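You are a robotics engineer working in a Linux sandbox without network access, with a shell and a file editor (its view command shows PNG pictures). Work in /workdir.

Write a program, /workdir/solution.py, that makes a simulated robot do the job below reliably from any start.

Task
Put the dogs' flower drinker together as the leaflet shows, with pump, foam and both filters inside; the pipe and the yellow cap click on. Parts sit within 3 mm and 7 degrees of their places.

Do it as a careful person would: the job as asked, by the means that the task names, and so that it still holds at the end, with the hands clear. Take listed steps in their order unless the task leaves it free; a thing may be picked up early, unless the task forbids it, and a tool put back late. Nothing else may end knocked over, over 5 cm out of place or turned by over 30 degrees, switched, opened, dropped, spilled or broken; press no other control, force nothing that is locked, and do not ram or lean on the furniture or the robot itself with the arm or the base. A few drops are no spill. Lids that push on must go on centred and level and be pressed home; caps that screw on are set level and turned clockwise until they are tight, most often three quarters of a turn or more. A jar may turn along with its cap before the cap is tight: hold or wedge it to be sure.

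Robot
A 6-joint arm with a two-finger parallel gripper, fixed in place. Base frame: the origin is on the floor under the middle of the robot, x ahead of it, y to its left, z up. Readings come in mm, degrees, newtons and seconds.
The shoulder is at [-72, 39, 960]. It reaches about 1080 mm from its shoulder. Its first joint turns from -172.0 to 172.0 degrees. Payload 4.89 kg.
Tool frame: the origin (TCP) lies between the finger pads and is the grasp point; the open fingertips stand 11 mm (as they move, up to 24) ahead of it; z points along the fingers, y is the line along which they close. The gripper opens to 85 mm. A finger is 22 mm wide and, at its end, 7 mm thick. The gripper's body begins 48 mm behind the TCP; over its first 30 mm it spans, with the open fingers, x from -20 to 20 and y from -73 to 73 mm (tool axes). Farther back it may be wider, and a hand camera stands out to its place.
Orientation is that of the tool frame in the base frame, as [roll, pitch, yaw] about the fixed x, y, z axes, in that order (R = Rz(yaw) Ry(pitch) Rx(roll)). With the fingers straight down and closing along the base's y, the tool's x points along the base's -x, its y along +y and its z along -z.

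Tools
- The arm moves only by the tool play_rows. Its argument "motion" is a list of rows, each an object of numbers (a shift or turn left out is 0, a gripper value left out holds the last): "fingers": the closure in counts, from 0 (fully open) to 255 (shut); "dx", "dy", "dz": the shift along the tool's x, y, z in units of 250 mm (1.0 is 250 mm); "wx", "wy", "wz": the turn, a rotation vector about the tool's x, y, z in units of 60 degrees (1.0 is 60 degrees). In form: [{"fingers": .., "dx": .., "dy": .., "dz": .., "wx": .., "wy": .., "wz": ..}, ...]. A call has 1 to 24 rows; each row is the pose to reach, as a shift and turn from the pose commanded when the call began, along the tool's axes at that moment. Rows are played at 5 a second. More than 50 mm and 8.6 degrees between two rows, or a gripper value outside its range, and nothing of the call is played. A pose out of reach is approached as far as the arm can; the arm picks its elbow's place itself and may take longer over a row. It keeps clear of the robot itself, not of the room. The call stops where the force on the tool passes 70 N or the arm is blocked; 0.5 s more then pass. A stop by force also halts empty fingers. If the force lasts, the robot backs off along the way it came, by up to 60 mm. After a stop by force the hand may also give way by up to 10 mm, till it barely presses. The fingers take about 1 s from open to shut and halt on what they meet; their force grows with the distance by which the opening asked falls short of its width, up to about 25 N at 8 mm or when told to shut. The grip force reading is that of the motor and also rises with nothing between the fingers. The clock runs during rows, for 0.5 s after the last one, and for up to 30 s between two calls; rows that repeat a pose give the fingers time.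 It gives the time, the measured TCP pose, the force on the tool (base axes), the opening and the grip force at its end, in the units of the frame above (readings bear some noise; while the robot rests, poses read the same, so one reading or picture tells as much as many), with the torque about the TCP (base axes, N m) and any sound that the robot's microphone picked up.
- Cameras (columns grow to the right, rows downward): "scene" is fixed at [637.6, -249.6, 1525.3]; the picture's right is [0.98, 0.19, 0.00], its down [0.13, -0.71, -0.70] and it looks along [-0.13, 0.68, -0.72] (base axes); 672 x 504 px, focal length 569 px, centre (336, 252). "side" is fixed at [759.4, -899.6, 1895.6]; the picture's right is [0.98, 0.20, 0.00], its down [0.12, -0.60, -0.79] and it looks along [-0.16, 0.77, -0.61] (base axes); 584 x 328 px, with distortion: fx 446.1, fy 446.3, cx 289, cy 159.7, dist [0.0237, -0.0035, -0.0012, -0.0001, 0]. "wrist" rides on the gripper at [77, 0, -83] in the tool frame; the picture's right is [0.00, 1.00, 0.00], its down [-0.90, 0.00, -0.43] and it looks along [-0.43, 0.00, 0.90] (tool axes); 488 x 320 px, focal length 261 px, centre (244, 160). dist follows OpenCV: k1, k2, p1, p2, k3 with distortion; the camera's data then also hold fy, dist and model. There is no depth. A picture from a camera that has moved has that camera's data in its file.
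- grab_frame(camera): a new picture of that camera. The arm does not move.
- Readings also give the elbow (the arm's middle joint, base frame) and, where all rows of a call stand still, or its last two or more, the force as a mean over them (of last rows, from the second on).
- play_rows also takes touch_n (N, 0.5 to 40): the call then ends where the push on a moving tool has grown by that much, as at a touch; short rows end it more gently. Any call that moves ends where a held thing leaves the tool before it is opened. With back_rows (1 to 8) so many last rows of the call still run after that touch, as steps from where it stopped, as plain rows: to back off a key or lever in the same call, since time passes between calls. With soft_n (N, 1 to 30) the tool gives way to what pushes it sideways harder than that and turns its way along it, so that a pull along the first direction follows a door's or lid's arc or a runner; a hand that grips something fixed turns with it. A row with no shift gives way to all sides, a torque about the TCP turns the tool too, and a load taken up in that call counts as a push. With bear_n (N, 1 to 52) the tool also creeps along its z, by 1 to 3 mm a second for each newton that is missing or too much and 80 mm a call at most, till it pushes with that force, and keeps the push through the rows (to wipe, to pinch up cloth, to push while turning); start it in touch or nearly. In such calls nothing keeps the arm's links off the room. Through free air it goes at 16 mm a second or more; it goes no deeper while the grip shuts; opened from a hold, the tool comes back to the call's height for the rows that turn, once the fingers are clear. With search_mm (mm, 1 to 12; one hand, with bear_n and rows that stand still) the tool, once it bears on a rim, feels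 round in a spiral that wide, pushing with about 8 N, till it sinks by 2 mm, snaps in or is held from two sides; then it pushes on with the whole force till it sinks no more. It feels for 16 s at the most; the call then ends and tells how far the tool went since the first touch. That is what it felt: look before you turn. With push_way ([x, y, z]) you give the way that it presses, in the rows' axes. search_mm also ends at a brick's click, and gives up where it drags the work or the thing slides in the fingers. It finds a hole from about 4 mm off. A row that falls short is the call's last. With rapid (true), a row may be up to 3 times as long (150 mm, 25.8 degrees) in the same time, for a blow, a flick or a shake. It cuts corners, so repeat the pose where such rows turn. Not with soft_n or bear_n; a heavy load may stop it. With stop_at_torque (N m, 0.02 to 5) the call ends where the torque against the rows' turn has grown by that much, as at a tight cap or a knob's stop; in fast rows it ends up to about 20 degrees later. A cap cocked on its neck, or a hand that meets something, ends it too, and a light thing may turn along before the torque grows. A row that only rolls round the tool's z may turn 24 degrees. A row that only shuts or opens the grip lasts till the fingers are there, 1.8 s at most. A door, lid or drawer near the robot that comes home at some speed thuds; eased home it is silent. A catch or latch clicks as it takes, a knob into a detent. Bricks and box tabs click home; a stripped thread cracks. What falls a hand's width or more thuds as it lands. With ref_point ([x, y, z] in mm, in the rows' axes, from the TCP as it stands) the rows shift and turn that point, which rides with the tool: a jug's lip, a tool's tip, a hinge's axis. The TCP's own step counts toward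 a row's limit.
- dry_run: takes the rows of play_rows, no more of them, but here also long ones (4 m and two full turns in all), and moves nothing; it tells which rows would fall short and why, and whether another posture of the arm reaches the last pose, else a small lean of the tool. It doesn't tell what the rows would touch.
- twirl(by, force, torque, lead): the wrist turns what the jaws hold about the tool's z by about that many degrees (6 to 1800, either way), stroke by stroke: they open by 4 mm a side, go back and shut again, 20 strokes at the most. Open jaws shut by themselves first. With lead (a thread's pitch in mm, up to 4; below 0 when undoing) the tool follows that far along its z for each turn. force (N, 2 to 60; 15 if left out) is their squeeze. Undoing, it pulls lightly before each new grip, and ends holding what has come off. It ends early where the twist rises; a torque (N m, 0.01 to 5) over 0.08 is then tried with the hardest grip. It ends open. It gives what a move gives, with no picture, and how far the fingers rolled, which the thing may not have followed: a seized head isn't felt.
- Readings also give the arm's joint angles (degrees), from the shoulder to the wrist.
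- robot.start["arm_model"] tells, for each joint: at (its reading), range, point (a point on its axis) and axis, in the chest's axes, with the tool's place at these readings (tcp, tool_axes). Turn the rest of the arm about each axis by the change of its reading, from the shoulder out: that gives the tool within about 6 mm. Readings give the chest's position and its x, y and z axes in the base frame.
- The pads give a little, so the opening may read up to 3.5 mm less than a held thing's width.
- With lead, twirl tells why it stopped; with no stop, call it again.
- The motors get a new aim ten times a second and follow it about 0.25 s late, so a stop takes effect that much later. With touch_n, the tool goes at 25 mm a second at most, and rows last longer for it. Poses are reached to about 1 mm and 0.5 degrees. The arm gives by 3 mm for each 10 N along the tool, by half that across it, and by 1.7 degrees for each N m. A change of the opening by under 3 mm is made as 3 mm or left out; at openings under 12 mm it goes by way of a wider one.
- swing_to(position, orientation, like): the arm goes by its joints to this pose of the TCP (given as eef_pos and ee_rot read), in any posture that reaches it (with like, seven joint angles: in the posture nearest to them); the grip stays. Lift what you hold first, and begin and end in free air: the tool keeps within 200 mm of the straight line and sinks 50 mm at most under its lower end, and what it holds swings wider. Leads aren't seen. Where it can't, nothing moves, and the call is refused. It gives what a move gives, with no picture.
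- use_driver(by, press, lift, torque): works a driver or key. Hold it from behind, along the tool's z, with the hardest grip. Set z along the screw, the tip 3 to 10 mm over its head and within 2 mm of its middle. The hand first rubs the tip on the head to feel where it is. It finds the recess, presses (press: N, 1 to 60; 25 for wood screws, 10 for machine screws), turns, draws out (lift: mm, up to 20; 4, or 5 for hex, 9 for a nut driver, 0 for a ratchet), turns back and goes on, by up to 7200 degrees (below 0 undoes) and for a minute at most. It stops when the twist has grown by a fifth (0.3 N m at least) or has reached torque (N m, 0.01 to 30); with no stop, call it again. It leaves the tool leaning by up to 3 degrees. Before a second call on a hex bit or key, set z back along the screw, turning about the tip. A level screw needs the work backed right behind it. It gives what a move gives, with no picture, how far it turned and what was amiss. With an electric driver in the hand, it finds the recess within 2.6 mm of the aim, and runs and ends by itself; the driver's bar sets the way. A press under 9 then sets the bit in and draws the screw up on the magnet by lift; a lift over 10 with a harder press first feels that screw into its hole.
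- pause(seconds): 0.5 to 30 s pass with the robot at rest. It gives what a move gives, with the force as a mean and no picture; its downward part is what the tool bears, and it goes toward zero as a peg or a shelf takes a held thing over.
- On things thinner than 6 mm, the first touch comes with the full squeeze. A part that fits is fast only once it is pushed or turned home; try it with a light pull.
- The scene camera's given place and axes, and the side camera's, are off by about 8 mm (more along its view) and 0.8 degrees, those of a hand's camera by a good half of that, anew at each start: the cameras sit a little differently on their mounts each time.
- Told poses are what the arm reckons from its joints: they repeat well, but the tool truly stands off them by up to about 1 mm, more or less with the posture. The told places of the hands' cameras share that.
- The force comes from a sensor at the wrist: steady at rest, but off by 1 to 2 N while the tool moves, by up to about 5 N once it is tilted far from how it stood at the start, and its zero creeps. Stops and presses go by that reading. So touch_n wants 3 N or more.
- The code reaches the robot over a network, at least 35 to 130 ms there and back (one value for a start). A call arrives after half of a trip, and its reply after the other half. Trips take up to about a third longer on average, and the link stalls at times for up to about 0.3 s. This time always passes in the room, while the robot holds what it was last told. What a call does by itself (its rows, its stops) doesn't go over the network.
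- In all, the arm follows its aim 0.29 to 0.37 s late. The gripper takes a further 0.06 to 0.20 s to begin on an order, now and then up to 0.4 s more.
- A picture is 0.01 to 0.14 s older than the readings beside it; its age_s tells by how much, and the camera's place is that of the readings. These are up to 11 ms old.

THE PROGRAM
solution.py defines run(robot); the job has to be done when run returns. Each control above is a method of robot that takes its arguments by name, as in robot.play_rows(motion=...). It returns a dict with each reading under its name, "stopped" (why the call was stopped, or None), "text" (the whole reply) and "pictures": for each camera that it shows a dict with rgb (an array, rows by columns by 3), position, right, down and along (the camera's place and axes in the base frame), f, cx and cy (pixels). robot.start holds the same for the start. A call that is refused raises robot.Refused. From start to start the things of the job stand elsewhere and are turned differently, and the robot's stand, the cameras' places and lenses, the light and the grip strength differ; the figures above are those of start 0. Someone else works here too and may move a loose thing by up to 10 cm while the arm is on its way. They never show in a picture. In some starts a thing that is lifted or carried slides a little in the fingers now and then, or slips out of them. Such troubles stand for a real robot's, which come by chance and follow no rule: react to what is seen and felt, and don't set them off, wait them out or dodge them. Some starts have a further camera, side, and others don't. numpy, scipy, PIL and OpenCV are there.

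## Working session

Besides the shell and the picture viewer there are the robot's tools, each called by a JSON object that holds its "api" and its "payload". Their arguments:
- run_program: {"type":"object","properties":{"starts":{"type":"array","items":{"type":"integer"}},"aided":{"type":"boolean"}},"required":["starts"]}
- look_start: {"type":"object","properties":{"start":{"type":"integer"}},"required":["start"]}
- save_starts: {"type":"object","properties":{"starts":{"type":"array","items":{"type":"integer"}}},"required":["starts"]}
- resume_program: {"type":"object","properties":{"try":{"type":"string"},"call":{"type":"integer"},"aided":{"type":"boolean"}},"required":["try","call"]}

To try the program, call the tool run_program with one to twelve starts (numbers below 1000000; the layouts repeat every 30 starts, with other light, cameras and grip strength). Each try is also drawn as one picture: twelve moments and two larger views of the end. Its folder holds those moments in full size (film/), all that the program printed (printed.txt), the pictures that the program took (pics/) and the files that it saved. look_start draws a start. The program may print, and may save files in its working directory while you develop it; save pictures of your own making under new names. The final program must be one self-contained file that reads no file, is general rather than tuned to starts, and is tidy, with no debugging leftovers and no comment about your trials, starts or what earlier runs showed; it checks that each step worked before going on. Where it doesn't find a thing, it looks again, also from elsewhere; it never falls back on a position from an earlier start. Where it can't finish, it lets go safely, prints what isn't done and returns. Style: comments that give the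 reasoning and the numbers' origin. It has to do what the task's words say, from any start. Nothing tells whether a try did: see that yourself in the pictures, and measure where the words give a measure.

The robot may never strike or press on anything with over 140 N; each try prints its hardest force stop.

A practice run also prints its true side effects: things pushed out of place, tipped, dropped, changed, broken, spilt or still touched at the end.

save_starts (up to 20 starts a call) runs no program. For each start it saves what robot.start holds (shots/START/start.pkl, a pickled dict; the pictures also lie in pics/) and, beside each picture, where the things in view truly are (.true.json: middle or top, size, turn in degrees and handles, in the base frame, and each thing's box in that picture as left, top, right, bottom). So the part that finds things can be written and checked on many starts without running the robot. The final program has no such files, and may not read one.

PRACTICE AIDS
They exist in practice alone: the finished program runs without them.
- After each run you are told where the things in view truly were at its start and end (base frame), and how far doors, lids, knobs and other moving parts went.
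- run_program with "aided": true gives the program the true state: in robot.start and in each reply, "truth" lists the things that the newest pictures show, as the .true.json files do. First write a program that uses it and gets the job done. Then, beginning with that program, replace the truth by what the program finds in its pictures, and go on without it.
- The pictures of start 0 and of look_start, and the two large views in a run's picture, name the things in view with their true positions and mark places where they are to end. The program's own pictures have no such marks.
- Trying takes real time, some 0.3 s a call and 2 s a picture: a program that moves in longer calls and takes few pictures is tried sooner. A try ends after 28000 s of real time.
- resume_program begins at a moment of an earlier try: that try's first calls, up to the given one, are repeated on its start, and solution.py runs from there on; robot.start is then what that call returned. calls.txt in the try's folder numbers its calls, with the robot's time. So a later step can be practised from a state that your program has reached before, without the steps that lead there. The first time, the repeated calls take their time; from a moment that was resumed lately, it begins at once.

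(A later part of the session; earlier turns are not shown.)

```bash
cd /workdir && cat src/30_vision.py
```

```text
# ------------------------------------------------------------------------------------------------
# Seeing: colour tells where a thing may be, and its edges tell exactly where it is.
# ------------------------------------------------------------------------------------------------

class Camera:
    """What is learnt about a camera at this start."""

    def __init__(self):
        self.correction = np.eye(4)     # from its told place to its true one
        self.gain = None                # evens out its brightness and colour cast


class Picture:
    def __init__(self, data, camera, fingers=()):
        self.camera, self.fingers = camera, list(fingers)
        self.rgb = np.asarray(data["rgb"], np.float32)
        # The told centre counts from the picture's corner, array indices from a pixel's middle.
        self.f, self.centre = data["f"], np.array([data["cx"], data["cy"]]) - 0.5
        if "dist" in data:
            K = np.array([[self.f, 0, self.centre[0]], [0, data.get("fy", self.f), self.centre[1]], [0, 0, 1]])
            self.rgb = cv2.undistort(self.rgb, K, np.asarray(data["dist"], float))
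        self.soft = cv2.GaussianBlur(self.rgb, (0, 0), 1.0)
        self.extent = np.array(self.rgb.shape[1::-1])
        self.told = pose(data["position"])
        self.told[:3, :3] = Rotation.from_matrix(np.c_[data["right"], data["down"], data["along"]]).as_matrix()
        self._edge_distance, self._masks = None, {}
        if camera.gain is None:     # the brightest third of a picture is mostly table
            self.balance(self.soft[self.soft[..., 1] >= np.percentile(self.soft[..., 1], 65)])

    def balance(self, table):
        """Evens out the camera's colours by pixels of the table top, whose beige is known."""
        tone = np.log(table + 6)
        cast = np.median(tone - tone[:, 1:2], 0) - (0.01, 0, -0.13)
        self.camera.gain = 165 * np.exp(-cast - np.percentile(tone[:, 1], 85))      # 165 where it is not shaded
        self._masks = {}

    @property
    def place(self):
        return self.told @ self.camera.correction

    def project(self, points):
        place = self.place
        q = (points - place[:3, 3]) @ place[:3, :3]
        return q[..., :2] / np.maximum(q[..., 2:], 1.0) * self.f + self.centre

    def inside(self, pixels, border=3):
        return ((pixels >= border) & (pixels < self.extent - 1 - border)).all(-1)

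    def index(self, pixels):
        """Row and column of the nearest pixel."""
        whole = np.rint(pixels).clip(0, self.extent - 1).astype(int)
        return whole[..., 1], whole[..., 0]

    def shows(self, colour, pixels):
        if colour not in self._masks:
            self._masks[colour] = has_colour(colour, self.soft * self.camera.gain)
        return self._masks[colour][self.index(pixels)]

    def covers(self, solids, pixels):
        """Which pixels look at one of the solids."""
        far = 3000 * np.c_[(pixels - self.centre) / self.f, np.ones(len(pixels))]
        return hidden(apply(self.place, far), self.place[:3, 3], solids)

    def inward(self, shape, T, pixels, normals):
        """For edge pixels, steps of a pixel and a half toward the shape's middle."""
        return 1.5 * normals * np.sign(((self.project(apply(T, shape.middle)) - pixels) * normals).sum(1))[:, None]

    def pixel_size(self, point):
        return np.linalg.norm(point - self.place[:3, 3]) / self.f

    def edge_distance(self):
        """For each of eight edge directions, every pixel's distance from such an edge."""
        if self._edge_distance is None:
            dx, dy = cv2.Sobel(self.soft, -1, 1, 0), cv2.Sobel(self.soft, -1, 0, 1)
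            best = (dx * dx + dy * dy).argmax(2)[..., None]
            dx, dy = (np.take_along_axis(d, best, 2)[..., 0] for d in (dx, dy))
            # Sobel gives eight times the slope; grain stays under 2.5 grey levels a pixel.
            edge = cv2.Canny(dx.astype(np.int16), dy.astype(np.int16), 20, 36, L2gradient=True) > 0
            angle = np.degrees(np.arctan2(dy, dx))
            self._edge_distance = np.array([
                cv2.distanceTransform((~edge | (abs(wrap(angle - 22.5 * k, 180)) > 24)).astype(np.uint8),
                                      cv2.DIST_L2, 3) for k in range(8)])
        return self._edge_distance

    def edges_of(self, shape, T, solids=()):
        """The shape's edge rows that this picture shows, with their pixels and left normals."""
        eye = self.place[:3, 3]
        rows = shape.outline(apply(inverse(T), eye))
        points = apply(T, rows[:, :3])
        pixels = self.project(points)
        along = self.project(points + 0.1 * rows[:, 3:6] @ T[:3, :3].T) - pixels
        normals = along[:, ::-1] * (1, -1) / (np.linalg.norm(along, axis=1, keepdims=True) + 1e-9)
        shown = self.inside(pixels) & ~hidden(points, eye, self.fingers + list(solids))
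        share = rows[shown, 6].sum() / max(rows[:, 6].sum(), 1e-6)
        return rows[shown], pixels[shown], normals[shown], share

    def nearest_edges(self, pixels, normals, lighter, reach, colour, inward):
        """How far along each normal the likeliest edge lies (pixels), and its slope.

        An edge that has the thing's colour on its inner side is likelier to be the thing's own."""
        steps = np.arange(-reach - 2, reach + 2.01, 0.25)
        line = pixels[:, None] + steps[:, None] * normals[:, None]
        profile = 0
        for aside in (-1, 0, 1):
            at = (line + aside * (normals[:, ::-1] * (1, -1))[:, None]).astype(np.float32)
            profile += cv2.remap(self.rgb, at[..., 0], at[..., 1], cv2.INTER_CUBIC, borderMode=cv2.BORDER_REPLICATE)
        rise = gaussian_filter1d(profile / 3, 2.0, axis=1, order=1) * 4
        slope = np.linalg.norm(rise, axis=2)
        before, here, after = slope[:, :-2], slope[:, 1:-1], slope[:, 2:]
        peak = (here > before) & (here >= after) & (abs(steps[1:-1]) <= reach)
        peak &= rise[:, 1:-1, 0] * lighter[:, None] >= 0     # red parts white from teal best
        own = self.shows(colour, line[:, 1:-1] + 1.3 * inward[:, None]) | (lighter != 0)[:, None]
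        merit = peak * np.minimum(here, 30) * np.exp(-(steps[1:-1] / reach) ** 2) * np.where(own, 1, 0.15)
        at = np.arange(len(pixels)), merit.argmax(1)
        a, b, c = before[at], here[at], after[at]
        offset = steps[1:-1][at[1]] + 0.125 * ((a - c) / np.minimum(a - 2 * b + c, -1e-6)).clip(-1, 1)
        return offset, b * (merit[at] > 0)


def has_colour(name, rgb):
    """Loose tests on ratios of red, green and blue, which shade leaves alone."""
    r, g, b = np.moveaxis(np.log(rgb + 6.0), -1, 0)
    grey = (abs(r - b) < 0.2) & (abs(g - (r + b) / 2) < 0.1)
    return {"teal": (g - r > 0.1) & (b - r > 0.1) & (b - g < 0.25),
            "blue": (b - r > 0.2) & (b - g > 0.12),
            "green": (g - r > 0.15) & (g - b > 0.25),
            "yellow": (g - b > 0.45) & (r - g > -0.05),
            "brown": (r - b > 0.15) & (r - g > 0.05),
            "black": (grey & (g < np.log(140))) | ((np.ptp(rgb, axis=-1) < 14) & (g < np.log(55))),     # it mirrors the teal
            "pure black": grey & (r - b < 0.1) & (g < np.log(125)),     # the table stays beige in the shade
            "white": grey & (g > np.log(70)),
            "steel": grey}[name]


class Sighting:
    """A fitted pose; the shares of its edges that are in view, were found there, and have its colour."""

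    def __init__(self, T=None, share=0.0, support=0.0, colour=0.0):
        self.T, self.share, self.support, self.colour = T, share, support, colour
        self.merit = support * min(1.0, colour) * min(1.0, share / 0.75)


def best_of(sightings):
    return max(sightings, key=lambda s: s.merit, default=Sighting())


# How far a thing may be from a guess of its pose: shifts (mm) and turns (degrees) about x, y, z.
LEVEL = np.array([20, 20, 0.02, 0.01, 0.01, 10])    # on a floor whose height is known
ROUGH = np.array([20, 20, 3, 1, 1, 10])             # on the table or in a tray
LEANING = np.array([20, 20, 3, 3, 3, 10])           # or on a tray's rim
LOOSE = np.array([20, 20, 10, 10, 10, 10])          # or anyhow
MOUNT = np.array([6, 6, 6, 0.6, 0.6, 0.6])          # the task's figures for a camera's mount


def match(picture, shape, T, solids, reach):
    """Pairs edge points of the shape with the picture's edges near them."""
    rows, pixels, normals, share = picture.edges_of(shape, T, solids)
    if len(rows) < 6:
        return None
    inward = picture.inward(shape, T, pixels, normals)
    offset, slope = picture.nearest_edges(pixels, normals, rows[:, 7], reach, shape.colour, inward)
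    return dict(picture=picture, points=rows[:, :3], targets=pixels + offset[:, None] * normals, normals=normals,
                weights=np.sqrt(rows[:, 6]) * ((slope - 2.5) / 12).clip(0, 1), trust=rows[:, 6], share=share,
                found=(abs(offset) < 0.8) & (slope > 4),
                coloured=picture.shows(shape.colour, pixels + inward))


def adjust(matches, T, guess, spread, frame, scale, camera=None):
    """Robust Gauss-Newton steps for the pose (and the camera's mount) that puts the points on their edges."""
    back = inverse(frame)
    for _ in range(4):
        offsets = [to_twist(back @ T @ inverse(guess) @ frame)] + ([to_twist(camera.correction)] if camera else [])
        firmness = 1 / (np.r_[spread, MOUNT] if camera else spread) ** 2
        H, pull = np.diag(firmness), firmness * np.concatenate(offsets)
        for m in matches:
            picture, normals, place = m["picture"], m["normals"], m["picture"].place
            points = apply(T, m["points"])
            q = apply(inverse(place), points)
            miss = ((picture.project(points) - m["targets"]) * normals).sum(1)
            g = np.c_[normals, -(normals * q[:, :2]).sum(1) / q[:, 2]] * picture.f / q[:, 2:]
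            h = g @ place[:3, :3].T @ frame[:3, :3]
            J = np.c_[h, np.radians(np.cross(apply(back, points), h))]
            if camera:
                J = np.c_[J, -g, -np.radians(np.cross(q, g))]
            w = m["weights"] / (1 + (miss / scale) ** 2)
            H, pull = H + (J.T * w) @ J, pull + (J.T * w) @ miss
        step = -np.linalg.solve(H, pull)
        T = frame @ from_twist(step[:6]) @ back @ T
        if camera:
            camera.correction = camera.correction @ from_twist(step[6:])
    return T


def fit(shape, guess, pictures, spread=LEVEL, solids=(), reaches=(3, 2, 1.5), frame=None, camera=None, T=None):
    """Draws a shape from a guess onto the pictures' edges; `spread` is meant in the axes of `frame`."""
    frame = pose(apply(guess, shape.middle)) if frame is None else frame
    T = guess if T is None else T
    for reach in (*reaches, None):
        matches = [m for m in (match(p, shape, T, solids, reach or 1.5) for p in pictures) if m]
        if not matches:
            return Sighting(T)
        if reach:
            T = adjust(matches, T, guess, spread, frame, reach / 3, camera)
    trust, found, colour = (np.concatenate([m[key] for m in matches]) for key in ("trust", "found", "coloured"))
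    return Sighting(T, max(m["share"] for m in matches), trust @ found / trust.sum(), colour.mean() / shape.tint)


def track(shape, place, pictures, solids):
    """Fits a thing that stands on the table, and may have been pushed by some 15 mm and 10 degrees."""
    def near(T, spread):
        return fit(shape, place, pictures, spread, solids, (4, 3, 2, 1.5), T=T)

    best = near(place, LEVEL)
    if best.support < 0.85 and best.share > 0.3:
        pushes = itertools.product((0, -7, 7, -14, 14), (0, -7, 7, -14, 14), (0, -4, 4, -8, 8))
        pushed = max((near(place @ pose((x, y, 0), yaw), LEVEL) for x, y, yaw in pushes), key=lambda s: s.support)
        best = pushed if pushed.support > best.support + 0.08 else best
    # In a grazing view, the millimetre by which the arm is off its told pose already shows.
    return best if best.support > 0.7 else max(best, near(best.T, ROUGH), key=lambda s: s.support)


def coloured(picture, shape, middles):
    """For places of the shape's middle: the share of its core that has its colour."""
    ring = shape.core * np.array([towards(a) for a in range(0, 360, 45)])
    pixels = picture.project(np.asarray(middles)[..., None, :] + ring)
    return (picture.shows(shape.pure_colour, pixels) & picture.inside(pixels, 0)).mean(-1)


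def candidates(picture, shape, rest, radius, solids=(), swing=180, count=6):
    """Poses worth a fit: the pose `rest`, moved by up to `radius` and turned about the upright."""
    middle = apply(rest, shape.middle)
    step = max(1.3 * picture.pixel_size(middle), shape.reach / 35)
    axis = np.arange(-radius, radius + 1e-6, step)
    shifts = np.stack(np.meshgrid(axis, axis, [0.0]), -1).reshape(-1, 3)
    shifts = shifts[np.linalg.norm(shifts, axis=1) <= radius]
    shifts = shifts[coloured(picture, shape, middle + shifts) >= 0.85 * shape.tint]
    period = shape.symmetry if tilt(rest) < 5 else 360
    turn_step = np.degrees(1.4 * step / shape.reach)
    yaws = np.arange(-1, 1, turn_step / min(swing, period / 2)) * min(swing, period / 2) if period else [0]
    distance, found = picture.edge_distance(), []
    # Within a tile the same edges show, and run the same way.
    tile_of = np.rint(shifts[:, :2] / max(100, 1.5 * shape.reach)) @ (1, 1000)
    for tile in np.unique(tile_of):
        near = shifts[tile_of == tile]
        centre = near.mean(0)
        slack = step / picture.pixel_size(middle + centre)
        for yaw in yaws:
            T = pose(middle + centre, yaw) @ pose(-middle) @ rest
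            rows, here, normals, share = picture.edges_of(shape, T, solids)
            if share < 0.3:
                continue
            way = np.rint(np.degrees(np.arctan2(normals[:, 1], normals[:, 0])) / 22.5).astype(int) % 8
            points, inward, best = apply(T, rows[:, :3]), picture.inward(shape, T, here, normals), near - centre
            for points_tried, kept in ((14, 25), (90, 2)):      # a few points weed out most places
                few = np.unique(np.linspace(0, len(rows) - 1, points_tried).astype(int))
                pixels = picture.project(points[few] + best[:, None])
                merit = np.exp(-0.5 * (distance[(way[few], *picture.index(pixels))] / slack) ** 2) @ rows[few, 6]
                merit *= picture.shows(shape.colour, pixels + inward[few]).mean(1) / rows[few, 6].sum()
                order = np.argsort(-merit)[:kept]
                best, merit = best[order], merit[order]
            found += [(m, shifted(T, shift)) for m, shift in zip(merit, best)]
    chosen = []
    for merit, T in sorted(found, key=lambda pair: -pair[0]):
        if merit < 0.25 * shape.tint or len(chosen) == count:
            break
        if all(mismatch(shape, T, other) > 2.5 * step for other in chosen):
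            chosen.append(T)
    return chosen


def aligned(shape, T, like):
    """Of all the poses that look like T, the one that is turned least against `like`."""
    R = T[:3, :3].T @ like[:3, :3]
    yaw = np.degrees(np.arctan2(R[1, 0] - R[0, 1], R[0, 0] + R[1, 1]))
    return T @ pose(yaw=yaw - wrap(yaw, shape.symmetry) if shape.symmetry else yaw)


def mismatch(shape, A, B):
    """About how far the shape's farthest point moves between two poses."""
    B = aligned(shape, B, A)
    return np.linalg.norm(apply(A, shape.middle) - apply(B, shape.middle)) + np.radians(gap(A, B)[1]) * shape.reach


def label_contrast(picture, T):
    """How much lighter the brightest spots are where a pump at T bears its white "5V" than its top."""
    def lightness(x0, x1):
        grid = np.stack(np.meshgrid(np.linspace(x0, x1, 12), np.linspace(-5, 5, 7), [30.0]), -1).reshape(-1, 3)
        return picture.rgb[picture.index(picture.project(apply(T, grid)))].mean(1)
    return (np.percentile(lightness(-19, -3), 85) + 10) / (np.median(lightness(-22, 22)) + 10)


def detect(picture, shape, rest, radius, solids=(), spread=LEVEL, swing=180, count=6):
    """All sightings of a shape within `radius` of the pose `rest`."""
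    return [fit(shape, T, [picture], spread, solids, (4, 2.5, 1.5))
            for T in candidates(picture, shape, rest, radius, solids, swing, count)]
```

```bash
cd /workdir && cat src/50_arm.py
```

```text
# ------------------------------------------------------------------------------------------------
# The arm
# ------------------------------------------------------------------------------------------------

class Failed(Exception):
    """A step did not work out; the text says why."""


class Missing(Failed):
    """A thing was not found, however it was looked for."""


class Kinematics:
    """The arm as robot.start describes it, to tell beforehand which poses it reaches."""

    def __init__(self, start):
        model = start["arm_model"]
        self.used = [i for i, axis in enumerate(model["axis"]) if np.any(axis)]
        chest = pose(start["chest position"])
        chest[:3, :3] = np.transpose(start["chest axes"])
        self.home = np.array(model["at"])[self.used]
        self.limits = np.array(model["range"])[self.used]
        self.points = apply(chest, np.array(model["point"])[self.used])
        self.axes = np.array(model["axis"])[self.used] @ chest[:3, :3].T
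        tool = pose(model["tcp"])
        tool[:3, :3] = np.transpose(model["tool_axes"])
        self.tool = chest @ tool
        # The model is good to 6 mm, and near the stretched elbow that is worth many degrees.
        self.margin = np.array([3, 3, 18, 3, 3, 4])

    def azimuth(self, point):
        return bearing(point - self.points[0])

    def outward(self, point, radius):
        """How far a point lies outside a circle round the first joint, as a vector."""
        return (np.linalg.norm((point - self.points[0])[:2]) - radius) * towards(self.azimuth(point))

    def forward(self, q):
        """The tool's pose, and each joint's point and axis."""
        turns = Rotation.from_rotvec(self.axes * (q - self.home)[:, None], degrees=True).as_matrix()
        R, t, points, axes = np.eye(3), np.zeros(3), [], []
        for turn, point, axis in zip(turns, self.points, self.axes):
            points.append(R @ point + t)
            axes.append(R @ axis)
            R, t = R @ turn, t + R @ (point - turn @ point)
        T = np.eye(4)
        T[:3, :3], T[:3, 3] = R @ self.tool[:3, :3], apply(self.tool, (0, 0, 0)) @ R.T + t
        return T, np.array(points), np.array(axes)

    def solve(self, T):
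        """The joint angles for a tool pose in the posture of the start, or None."""
        q = self.home.copy()
        q[0] += wrap(self.azimuth(T[:3, 3]) - self.azimuth(self.tool[:3, 3]))
        q[5] += q[0] - self.home[0] - hand_angles(T)[0] + hand_angles(self.tool)[0]
        for _ in range(30):
            now, points, axes = self.forward(q)
            turn = Rotation.from_matrix(T[:3, :3] @ now[:3, :3].T).as_rotvec()
            error = np.r_[(T[:3, 3] - now[:3, 3]) / 300, turn]
            if np.abs(error).max() < 1e-3:
                q[5] = wrap(q[5])
                inside = (q > self.limits[:, 0] + self.margin) & (q < self.limits[:, 1] - self.margin)
                return q if inside.all() else None
            J = np.c_[np.cross(axes, now[:3, 3] - points) / 300, axes].T
            step = np.degrees(np.linalg.solve(J.T @ J + 1e-3 * np.eye(6), J.T @ error))
            q += step / max(1, np.abs(step).max() / 25)
        return None


OPEN = 85.0
LENS = np.array([77.0, 0.0, -83.0])         # the hand camera's place in the tool frame
SIGHT = np.array([-0.43, 0.0, 0.903])       # and the way it looks


def counts(opening):
    """The finger order for an opening, from the openings read at these orders."""
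    return float(np.interp(opening, (0, 1.5, 18.0, 35.3, 52.4, 68.5, 85.2), (255, 247, 200, 150, 100, 50, 0)))


class Arm:
    def __init__(self, robot):
        self.robot, self.kinematics = robot, Kinematics(robot.start)
        self.heard = ""
        self.note(robot.start)

    def note(self, reply, expected=None):
        roll, pitch, yaw = reply["ee_rot"]
        self.T = self.aim = pose(reply["eef_pos"], yaw, pitch, roll)
        self.joints = np.array(reply["joint angles"])[self.kinematics.used]
        self.opening, self.lift = reply["gripper_width"], reply["contact_force"][2]
        self.holds = reply["grasp_force"] > 3       # empty fingers read 0, the soft foam 8 N, hard things 30 N
        self.heard += str(reply.get("heard", ""))
        if expected is not None and not reply["stopped"]:
            # Rows count from the commanded pose, of which the arm leaves up to a quarter degree undone.
            turn = to_twist(inverse(self.T) @ expected)[3:]
            self.aim = self.T @ from_twist(np.r_[0, 0, 0, turn * min(1, 0.27 / (np.linalg.norm(turn) + 1e-9))])
        return reply.get("stopped")

    def reaches(self, T, solids):
        """Whether the arm gets there, with the housings of its wrist joints (radius 60 mm) free."""
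        q = self.kinematics.solve(T)
        if q is None:
            return False
        housings = np.vstack([self.kinematics.forward(q)[1][3:5], apply(T, (0, 0, -242))])
        return clearance(housings, solids, 80) >= 80

    def play(self, poses, opening=None, **options):
        """Goes through the poses; returns why it was stopped, or None."""
        for first in range(0, len(poses), 24):
            batch = poses[first:first + 24]
            rows = [dict(zip(("dx", "dy", "dz", "wx", "wy", "wz"),
                             (to_twist(inverse(self.aim) @ T) / (250, 250, 250, 60, 60, 60)).tolist()))
                    for T in batch]
            if opening is not None:
                rows[0]["fingers"] = counts(opening)
            try:
                stopped = self.note(self.robot.play_rows(motion=rows, **options), batch[-1])
            except self.robot.Refused as refusal:
                raise Failed(f"the arm refused a move ({refusal})") from refusal
            if stopped:
                return stopped
        return None

    def line(self, A, B, step=40.0):
        """Poses from A to B. The hand turns the way that keeps the last joint within its range."""
        ends = []
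        for T in (A, B):
            angles, q = hand_angles(T), self.kinematics.solve(T)
            q = self.joints if q is None else q
            angles[0] += 360 * round((q[0] - q[5] - angles[0]) / 360)
            ends.append(np.r_[T[:3, 3], angles])
        change = ends[1] - ends[0]
        count = int(max(np.linalg.norm(change[:3]) / step, np.abs(change[3:]).sum() / 7.5)) + 1
        return [hand(v[:3], *v[3:]) for v in ends[0] + np.arange(1, count + 1)[:, None] / count * change]

    def move(self, poses, opening=None, **options):
        """A move that is meant to meet nothing."""
        stopped = self.play(poses, opening, **options)
        if stopped:
            raise Failed(f"a move was {stopped}")

    def rise(self, height):
        self.move(self.line(self.aim, raised(self.aim, height), 12))

    def lower(self, goal, force):
        """Goes toward a pose until the tool meets something with that force."""
        return self.play(self.line(self.aim, goal, 5), touch_n=force)

    def press(self, force, seconds, **options):
        """Pushes straight down, then eases off again: the arm yields half a millimetre for each newton."""
        idle, down = self.lift, self.T[:3, :3].T @ (0, 0, -1)
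        self.play([self.aim] * round(5 * seconds), bear_n=force, push_way=down.tolist(), **options)
        for _ in range(3):
            if self.lift > idle + 3:
                self.play([raised(self.aim, 0.35 * (self.lift - idle))] * 2)

    def grip(self, opening):
        self.play([self.aim] * 2, opening)

    def steady(self):
        """Whether the fingers are at rest. At rest their opening reads the same within half a millimetre."""
        openings = [self.opening]
        for _ in range(2):
            self.play([self.aim])
            openings.append(self.opening)
        return np.ptp(openings) < 0.8

    def travel(self, goal, solids, load=np.empty((0, 3)), opening=None):
        """Goes to a pose just high enough to clear everything, so that a load that slips falls only a little."""
        points = np.vstack([finger_points(round(self.opening))[::7], finger_points(opening or 0)[::7], BODY, load])
        start, step = self.aim, 22 if len(load) else 32
        low = min(start[2, 3], goal[2, 3])
        # The second route leads by half the arm's reach, where it can turn the hand any way.
        inward = [shifted(T, -self.kinematics.outward(T[:3, 3], 600)) for T in (start, goal)]
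        for corners in ([start, goal], [start, *inward, goal]):
            way = [start] + [T for A, B in itertools.pairwise(corners) for T in self.line(A, B, step)]
            # A move that ends downward ends true sideways.
            least = [start[2, 3]] + [low] * (len(way) - 2) + [goal[2, 3] + 6]
            heights = np.array([self.headroom(T, z, points, solids) for T, z in zip(way, least)])
            apart = abs(np.subtract.outer(range(len(way)), range(len(way))))
            heights = (heights - step * (apart - 1).clip(0)).max(1)     # ramps instead of steps
            way = [raised(T, z - T[2, 3]) for T, z in zip(way, heights)]
            if all(self.reaches(T, solids) for T in way[1:]):
                if heights[0] > start[2, 3] + 1:
                    self.move(self.line(start, way[0], step / 2))
                return self.move(way[1:] + self.line(way[-1], goal, 22), opening)
        raise Failed("there is no free way")

    def headroom(self, T, least, points, solids):
        """The lowest height at which the hand may pass a place; the arm cuts corners by up to 15 mm."""
        passes = [raised(T, z - T[2, 3]) for z in least + np.arange(0, 400, 8)]
        free = [T for T in itertools.dropwhile(lambda T: clearance(apply(T, points), solids) < 18, passes)] or passes[-1:]
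        return next((T for T in free[::3] if self.reaches(T, solids)), free[0])[2, 3]
```

```bash
cd /workdir && cat src/60_bench.py
```

```text
# ------------------------------------------------------------------------------------------------
# The bench: what stands where, and how the robot finds that out
# ------------------------------------------------------------------------------------------------

class Part:
    def __init__(self, shape, x=0.0, z=0.0):
        self.shape, self.seat = shape, pose((x, 0, z))      # its place in the basin's frame
        self.fitted = shape is BASIN
        self.clicks, self.clicked = shape in (PIPE, CAP), False
        self.T = None           # where it lies before it is fitted, if that is known
        self.trace = None       # where to look for it first


def normal(shape, T):
    """Of all the poses that look like T, the one nearest to one of the shape's rests."""
    poses = T @ shape.likes
    return poses[(poses[:, 2, :3] @ np.array(shape.rests)[:, 2, :3].T).max(1).argmax()]


def rest_number(shape, T):
    return int(np.argmax([T[2, :3] @ rest[2, :3] for rest in shape.rests]))


def levelled(shape, T, height):
    """The nearest pose in which a part rests on a level floor at that height."""
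    rest = shape.rests[rest_number(shape, T)]
    turn = T[:3, :3] @ rest[:3, :3].T
    yaw = np.degrees(np.arctan2(turn[1, 0] - turn[0, 1], turn[0, 0] + turn[1, 1]))
    return pose((*apply(T, shape.middle)[:2], height), yaw) @ rest


def askew(shape):
    """Poses of a part that leans on something, close enough together for a fit to bridge."""
    if shape is PIPE:
        return [shape.grounded(pose(pitch=pitch)) for pitch in (30, 50, 72, 112, 132, 152)]
    return [shape.grounded(pose(pitch=pitch, roll=roll) @ rest) for rest in shape.rests
            for pitch, roll in ((20, 0), (-20, 0), (0, 20), (0, -20))]


class Bench:
    def __init__(self, robot, arm, parts):
        self.robot, self.arm, self.parts = robot, arm, parts
        self.cameras = {name: Camera() for name in robot.start["pictures"]}
        self.table = 740.0      # a table's usual height, until it is measured
        self.basin = self.centre = None
        self.trays, self.rims, self.fixtures = [], [], []

    def place_of(self, part):
        return self.basin @ part.seat if part.fitted and self.basin is not None else part.T

    def others(self, part):
        """All parts but one, the basin among them, as far as their places are known."""
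        return [other for other in self.parts if other is not part and self.place_of(other) is not None]

    def solids(self, parts):
        return [s for part in parts for s in placed_solids(part.shape.solids, self.place_of(part))]

    def things(self, but=None):
        return self.solids(self.others(but))

    def obstacles(self, but=None):
        return self.things(but) + self.rims + self.fixtures + [solid((0, 0, 1, self.table))]

    def floor(self, point):
        """The height of the table, or of the floor of the tray or basin, under a point."""
        floors = [(T, TRAY, TRAY_FLOOR) for T in self.trays] + [(self.basin, BASIN, FLOOR)]
        return self.table + max(z * (abs(apply(inverse(T), point)) < shape.size / 2)[:2].all() for T, shape, z in floors)

    def summit(self):
        """The height of the drinker as far as it is built."""
        return self.table + max(p.seat[2, 3] + p.shape.size[2] for p in self.parts if p.fitted)

    def snap(self, name="wrist"):
        fingers = placed_solids(finger_solids(self.arm.opening), self.arm.T) if name == "wrist" else ()
        return Picture(self.robot.grab_frame(camera=name)["pictures"][name], self.cameras[name], fingers)

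    def view(self, point, distance, turn=0.0, lean=-22.0):
        """A hand picture of a point, from the pose nearest to the wanted one that is in reach and free.

        The camera is tilted by 25 degrees, so it looks about straight down at the usual lean."""
        heading, solids = self.arm.kinematics.azimuth(point) + turn, self.obstacles()
        body = np.vstack([finger_points(OPEN), BODY])
        changes = itertools.product((0, 30, 60, 120), (0, -30, 30, -60, 60, -turn), (0, 8, -8, 16, -16, 26, 38, 50))
        for farther, aside, more in sorted(changes, key=lambda c: c[0] + abs(c[1]) / 2 + 2 * abs(c[2])):
            T = hand((0, 0, 0), heading + aside, lean + more)
            T = shifted(T, point - apply(T, LENS + (distance + farther) * SIGHT))
            if clearance(apply(T, body), solids) > 25 and all(self.arm.reaches(raised(T, h), solids) for h in (0, 20)):
                self.arm.travel(T, solids, opening=OPEN)
                return self.snap()
        raise Failed("no view of that place is in reach")

    # ---- The basin ----

    def balance(self, picture):
        """Sets a camera's colours more exactly, by the table top round the basin."""
        ring = apply(self.basin, oblong(115, 90, 0, spacing=20)[:, :3])
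        pixels = picture.project(ring[~hidden(ring, picture.place[:3, 3], self.things() + picture.fingers)])
        if picture.inside(pixels).sum() > 8:
            picture.balance(picture.soft[picture.index(pixels[picture.inside(pixels)])])

    def overviews(self):
        """Pictures of the whole table: by the fixed cameras, then by the hand from high up."""
        yield from (self.snap(name) for name in ("scene", "side") if name in self.cameras)
        kinematics = self.arm.kinematics
        for turn in (-40, -70, -10, 20):
            point = kinematics.points[0] + 650 * towards(kinematics.azimuth(kinematics.tool[:3, 3]) + turn)
            yield self.view(np.r_[point[:2], self.table], 520, lean=-10)

    def find_basin(self):
        """The basin and the leaflet behind it, to about 25 mm."""
        for picture in self.overviews():
            eye, sight = picture.place[:3, 3], picture.place[:3, 2]
            middle = pose(eye + sight * (self.table - eye[2]) / sight[2])
            best = best_of(detect(picture, BASIN, middle, 650, spread=np.array([20, 20, 10, 1, 1, 10])))
            debug("basin", self.parts[0], best)
            if best.merit > 0.6:
                break
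        else:
            raise Failed("the basin was not found")
        self.basin = pose(best.T[:3, 3], bearing(best.T[:3, 0]))
        if self.centre is not None:
            return
        self.centre = self.basin[:3, 3]
        azimuth = self.arm.kinematics.azimuth(self.centre)
        behind = pose(self.centre + 260 * towards(azimuth), azimuth)
        best = best_of(detect(picture, LEAFLET, behind, 250, spread=np.array([30, 30, 5, 1, 1, 10]), swing=45))
        debug("leaflet", None, best)
        # Unseen, it is given all the room behind the basin.
        for T in [best.T] if best.support > 0.6 else [behind @ pose((-60, aside, 0)) for aside in (-150, 150)]:
            self.fixtures += placed_solids(LEAFLET.solids, T)

    def calibrate(self, first_turn):
        """The hand camera's true mount and the basin's true place, from views all round the basin."""
        camera, pictures, matches = self.cameras["wrist"], [], []
        camera.correction = np.eye(4)
        free, tilted = np.array([50, 50, 20, 0.01, 0.01, 20]), np.array([20, 20, 10, 1, 1, 10])
        for turn, lean, distance in ((first_turn, -15, 330), (90, -22, 210), (140, 0, 250), (0, 22, 210),
                                     (-90, -22, 210), (-140, 0, 250)):
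            picture = self.view(apply(self.basin, BASIN.middle), distance, turn, lean)
            if pictures:
                best = best_of(detect(picture, BASIN, self.basin, 25, spread=tilted, swing=5, count=4))
            else:
                best = best_of(s for rise in (-16, 0, 16)
                               for s in detect(picture, BASIN, raised(self.basin, rise), 150, spread=tilted, count=4))
            debug("calibrate", self.parts[0], best)
            if best.merit < 0.55:
                raise Failed("the basin is not where it was")
            if not pictures:
                self.basin = pose(best.T[:3, 3], bearing(best.T[:3, 0]))
                self.balance(picture)
            pictures.append(picture)
            matches.append(match(picture, BASIN, best.T, (), 1.5))
            for scale in (5, 0.5):
                self.basin = adjust(matches, self.basin, self.basin, free, pose(self.basin[:3, 3]), scale, camera)
        self.basin = fit(BASIN, self.basin, pictures, free, reaches=(1.5, 1.5, 1.5), camera=camera).T
        debug("calibrated", self.parts[0], Sighting(self.basin), [round(float(fit(BASIN, self.basin, [p], reaches=()).support), 2) for p in pictures], to_twist(camera.correction))
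        if min(fit(BASIN, self.basin, [p], reaches=()).support for p in pictures) < 0.7:
            raise Failed("the views of the basin do not agree")
        self.table = self.basin[2, 3]

    def take_bearings(self):
        for number, turn in enumerate((0, 40, -40, 80, -80)):
            if number % 2 == 0:
                self.find_basin()
            try:
                return self.calibrate(turn)
            except Failed as failure:
                print(f"Looking again: {failure}.")
        raise Failed("the basin's place could not be measured")

    def lid(self):
        """The topmost of basin, pan and deck: its edges show where the drinker stands."""
        return [p for p in self.parts if p.fitted and p.shape in (BASIN, PAN, DECK)][-1]

    def follow(self, pictures, covers=(), guess=None):
        """Brings the drinker's place up to date; False if the pictures show that it is not there."""
        lid = self.lid()
        place = self.place_of(lid) if guess is None else guess
        solids = [s for p in self.parts if p.fitted and p is not lid
                  for s in placed_solids(p.shape.solids, place @ inverse(lid.seat) @ p.seat)]
        sighting = track(lid.shape, place, pictures, solids + list(covers))
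        debug("follow", lid, sighting, to_twist(inverse(self.place_of(lid)) @ sighting.T))
        if sighting.share > 0.3 and sighting.support > 0.55:
            self.basin = pose((*sighting.T[:2, 3], self.table), bearing(sighting.T[:3, 0]))
        return sighting.support > 0.55 or sighting.share < 0.15

    def refind_drinker(self):
        """Looks for the drinker from farther and farther away, after it has been moved."""
        lid = self.lid()
        for distance, turn in ((300, 0), (420, 0), (420, 90), (420, -90)):
            picture = self.view(self.place_of(lid)[:3, 3], distance, turn, -10)
            best = best_of(detect(picture, lid.shape, self.place_of(lid), 160))
            debug("refind", lid, best)
            if best.merit > 0.55 and self.follow([picture], guess=aligned(lid.shape, best.T, self.place_of(lid))):
                if self.follow([self.view(self.place_of(lid)[:3, 3], 230)]):
                    return
        raise Failed("the drinker was not found again")

    # ---- The loose parts ----

    def plausible(self, part, T, pictures):
        """No thing lies inside another or in the floor, and an upright pump shows its label."""
        shape, slack = part.shape, 3 if len(pictures) > 1 else 7     # one picture tells depth poorly
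        edges, middle = apply(T, shape.edges[:, :3]), apply(T, [shape.middle])
        lowest = edges[edges[:, 2].argmin()]
        if lowest[2] < self.floor(lowest) - slack:
            return False
        bored = shape in (PAN, DECK, RING, CAP)     # the pipe goes through their middles
        firm = self.solids(other for other in self.others(part) if other.fitted) + self.fixtures
        if clearance(edges if bored else np.vstack([edges, middle]), firm) < -4.5:
            return False
        # A loose neighbour may have been knocked aside, so only a deep overlap counts.
        for other in (other for other in self.others(part) if not other.fitted):
            if min(clearance(middle, self.solids([other])),
                   clearance(apply(other.T, [other.shape.middle]), placed_solids(shape.solids, T))) < -1.9:
                return False
        return shape is not PUMP or tilt(T) > 45 or label_contrast(pictures[0], T) > 1.45

    def stands_out(self, part, T, picture):
        """0 to 1: how far a part's colour ends at its outline, and is not just that of its twin."""
        shape = part.shape
        _, pixels, normals, _ = picture.edges_of(shape, T, self.things(part))
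        if shape.colour in ("white", "steel") or len(pixels) < 10:      # too much else is grey
            return 1.0
        step = picture.inward(shape, T, pixels, normals)
        twins = self.solids(other for other in self.others(part) if other.shape.colour == shape.colour)
        outline = ~picture.covers(placed_solids(shape.solids, T), pixels - step)
        inner, outer = pixels + 2 * step, (pixels - 2.5 * step)[outline]
        outer = outer[~picture.covers(twins + picture.fingers, outer)]
        # Shaded steel and white pass for black too, but are lighter than a black part beside them.
        lightest = np.percentile(picture.soft[picture.index(inner)][:, 1], 75)
        spilt = picture.shows(shape.pure_colour, outer) & (picture.soft[picture.index(outer)][:, 1] < 1.3 * lightest)
        return (1 - 0.8 * spilt.sum() / max(len(outer), 10)) * min(1.0, 2.5 * (1 - picture.covers(twins, inner).mean()))

    def sift(self, part, sightings, pictures):
        """The sightings of a part that can be true, the best first. In doubt it has not tumbled."""
        kept = [s for s in sightings if s.merit > 0.3 and self.plausible(part, s.T, pictures)]
        for sighting in kept:
            sighting.merit *= np.mean([self.stands_out(part, sighting.T, picture) for picture in pictures])
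            if rest_number(part.shape, normal(part.shape, sighting.T)):
                sighting.merit *= 0.85 if part.shape is PUMP else 0.95
        return sorted(kept, key=lambda s: -s.merit)

    def spot(self, part, picture, place, radius, postures, spread=ROUGH, count=6):
        """Sightings of a part in these postures, within `radius` of a place and at its height."""
        things = self.things(part)
        found = [s for posture in postures
                 for s in detect(picture, part.shape, shifted(posture, place), radius, things, spread, count=count)]
        return self.sift(part, found, [picture])

    def on_floor(self, point):
        return np.r_[point[:2], self.table + TRAY_FLOOR]

    def beside(self, side):
        """About the middle of the tray to the basin's left (1) or right (-1)."""
        azimuth = self.arm.kinematics.azimuth(self.centre)
        return self.on_floor(self.centre + 300 * towards(azimuth + 90 * side) - 40 * towards(azimuth))

    def survey(self):
        """Looks at the trays on both sides of the basin, and notes all parts that show."""
        views = [(self.view(self.beside(side), 430, -20 * side, -15), self.beside(side)) for side in (-1, 1)]
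        for part in sorted(self.parts[1:], key=lambda p: -p.shape.size.prod()):
            best = best_of(s for view in views for s in self.spot(part, *view, 280, part.shape.rests[:1], count=8))
            if best.merit > 0.6:
                part.T = best.T
            debug("survey", part, best)
        across = self.arm.kinematics.azimuth(self.centre) - 90
        for (picture, place), pegs in zip(views, ([], [PEG])):
            guess = pose((*place[:2], self.table), across)
            best = best_of(detect(picture, TRAY, guess, 180, self.things(), swing=45))
            if best.support < 0.7:
                best = best_of([best, *detect(self.view(place, 540, 0, -10), TRAY, guess, 220, self.things())])
            if best.support > 0.5:
                self.trays.append(best.T)
                self.rims += placed_solids(TRAY.solids[:4] + pegs, best.T)
                self.fixtures += placed_solids(TRAY.solids[4:], best.T)
            debug("tray", None, best)

    def close_view(self, shape, point, turn=0.0, lean=-22.0):
        return self.view(point, 170 + shape.reach / 2, turn, lean)

    def confirm(self, part, picture):
        """The sighting of a part close to where it is thought to lie."""
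        found = detect(picture, part.shape, part.T, 10, self.things(part), LEANING, swing=12, count=3)
        return best_of(s for s in found if self.plausible(part, s.T, [picture]))

    def examine(self, part, rough):
        """Finds out how a part lies near a rough pose, from two sides. Returns the pictures, or None."""
        shape, things = part.shape, self.things(part)
        middle = apply(rough, shape.middle)
        place = np.r_[middle[:2], max(self.floor(middle), apply(rough, shape.points)[:, 2].min())]
        above = self.close_view(shape, middle)
        guesses = self.spot(part, above, place, 45, shape.rests, LOOSE, 3)
        if best_of(guesses).merit < 0.9:
            guesses += self.spot(part, above, place, 45, askew(shape), LOOSE, 3)
        debug("examine above", part, best_of(guesses))
        if best_of(guesses).merit < 0.45:
            return None
        pictures = [above, self.close_view(shape, apply(best_of(guesses).T, shape.middle), 90, 5)]
        # The first picture leaves open how far down its line of sight the part lies.
        found = [fit(shape, raised(s.T, rise), pictures, LOOSE, things, (10, 6, 4, 2.5, 1.5))
                 for s in sorted(guesses, key=lambda s: -s.merit)[:12] for rise in (-14, 0, 14, 28)]
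        best = best_of(self.sift(part, found, pictures))
        debug("examine", part, best)
        if best.merit < 0.56:
            return None
        part.T = best.T
        return pictures

    def search(self, part):
        """Looks for a part round its trace, then all over the table, from four sides in turn."""
        shape, drinker = part.shape, self.basin[:3, 3]
        places = [self.beside(1), self.beside(-1), self.on_floor(drinker)]
        if part.trace is not None:
            places = [self.on_floor(part.trace)] + sorted(places, key=lambda p: np.linalg.norm(p - part.trace))
        tried = []
        for (turn, distance), place in itertools.product(((0, 380), (70, 300), (-70, 450), (140, 380)), places):
            picture = self.view(place, distance, turn, -10)
            self.refresh_others(part, picture, place)
            found = self.spot(part, picture, place, 300, shape.rests[:1])
            if best_of(found).merit < 0.85:
                found += self.spot(part, picture, place, 300, shape.rests[1:] + askew(shape), LOOSE, 2)
            for height in (20, 50, 74, 102):    # it may lie in the drinker or on it
                if best_of(found).merit < 0.85 and self.table + height < self.summit():
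                    found += self.spot(part, picture, drinker + (0, 0, height), 110, shape.rests + askew(shape), LOOSE, 2)
            for _ in range(2):
                best = best_of(s for s in found if s.merit > 0.85
                               or all(np.linalg.norm(apply(s.T, shape.middle)[:2] - p) > 20 for p in tried))
                debug("search", part, best)
                if best.merit < 0.45:
                    break
                pictures = self.examine(part, best.T)
                if pictures:
                    return pictures
                tried.append(apply(best.T, shape.middle)[:2])
                found.remove(best)
        raise Missing(f"the {shape.name} was not found")

    def locate(self, part):
        """Finds a loose part and checks on its neighbours. Returns the close pictures that show it."""
        shape, pictures = part.shape, None
        if part.T is not None:
            part.trace = apply(part.T, shape.middle)
            pictures = [self.close_view(shape, part.trace)]
            best = self.confirm(part, pictures[0])
            debug("close", part, best)
            part.T = best.T if best.merit > 0.75 else None
            if part.T is None:
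                best = best_of([best, *self.spot(part, pictures[0], self.on_floor(part.trace), 140, shape.rests[:1])])
                pictures = self.examine(part, best.T) if best.merit > 0.45 else None
        if not pictures:
            pictures = self.search(part)
            if not self.follow(pictures, placed_solids(shape.solids, part.T)):      # its fall may have moved the drinker
                self.refind_drinker()
        part.T, part.trace = normal(shape, part.T), apply(part.T, shape.middle)
        self.refresh_others(part, pictures[0], part.trace)
        return pictures

    def refresh_others(self, part, picture, centre):
        for other in self.parts:
            if other is not part and not other.fitted:
                self.refresh(other, picture, centre)

    def refresh(self, part, picture, centre):
        """Brings a part's place up to date, as far as a picture taken for another part shows it."""
        if part.T is not None:
            seen = fit(part.shape, part.T, [picture], ROUGH, self.things(part), (5, 3, 2, 1.5))
            if seen.merit > 0.6:
                part.T = seen.T
            if seen.support > 0.5 or seen.share < 0.6:
                return
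            part.trace = apply(part.T, part.shape.middle)
        best = best_of(self.spot(part, picture, self.on_floor(centre), 150, part.shape.rests[:1]))
        debug("refresh", part, best)
        part.T = best.T if best.merit > 0.7 else None

    def settle(self, part, earlier, last):
        """Fixes a loose part's pose from close pictures; the last one has the say on where it lies."""
        shape, things = part.shape, self.things(part)
        free = fit(shape, part.T, [*earlier, last], LEANING, things, (4, 3, 2, 1.5))
        flat = levelled(shape, free.T, self.floor(free.T[:3, 3]))
        sighting, rested = (fit(shape, T, [last], LEVEL, things, (4, 3, 2, 1.5)) for T in (free.T, flat))
        if mismatch(shape, flat, free.T) < 2.5 + 0.04 * shape.reach and rested.support > sighting.support - 0.15:
            sighting = rested
        debug("settle", part, sighting, "free %.2f" % free.support, to_twist(inverse(flat) @ free.T), sighting is rested)
        if sighting.support < 0.5 or mismatch(shape, sighting.T, part.T) > 8:
            raise Failed(f"the {shape.name} has moved")
        part.T = aligned(shape, sighting.T, part.T)

    # ---- The fitted parts ----

    def misfit(self, part):
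        """Whether a part lies off its seat, and the angle by which it is turned against it."""
        shape, seat = part.shape, self.basin @ part.seat
        off = to_twist(inverse(seat @ pose(shape.middle)) @ aligned(shape, part.T, seat) @ pose(shape.middle))
        # Parts must sit within 3 mm and 7 degrees, and a picture is good to 1 mm and 2 degrees. The
        # pipe centres pan and deck: if they seem to be aside, the whole drinker has shifted.
        aside, lean = (6, 1.5) if shape in (PAN, DECK) else (2.5, 5)
        high = 4.5 if part.clicks else 2.5      # the click takes the last 2 mm
        if part.clicked:                        # then it is either home or has come off again
            aside, high, lean = 8, 8, 20
        return np.hypot(*off[:2]) > aside or abs(off[2]) > high or np.hypot(*off[3:5]) > lean, abs(off[5])

    def seat_views(self, part):
        """Two pictures of a part's seat: from where the hand is, and from straight above."""
        part.T = self.basin @ part.seat
        return [self.snap(), self.view(apply(part.T, part.shape.middle), 200)]

    def check(self, part, pictures):
        """Whether the pictures show the part in its seat; if not, where they show it is noted."""
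        shape = part.shape
        if shape not in (PAN, DECK):
            self.follow(pictures, placed_solids(shape.solids, self.basin @ part.seat))
        seat = self.basin @ part.seat
        sighting = fit(FLUSH_FILTER if shape is FILTER else shape, seat, pictures, LEANING, self.things(part), (5, 3, 2, 1.5))
        debug("seated", part, sighting, to_twist(inverse(seat) @ aligned(shape, sighting.T, seat)))
        part.T, part.trace = sighting.T, seat[:3, 3]
        off, turned = self.misfit(part)
        return sighting.merit > 0.55 and not off and turned < 4.5
```

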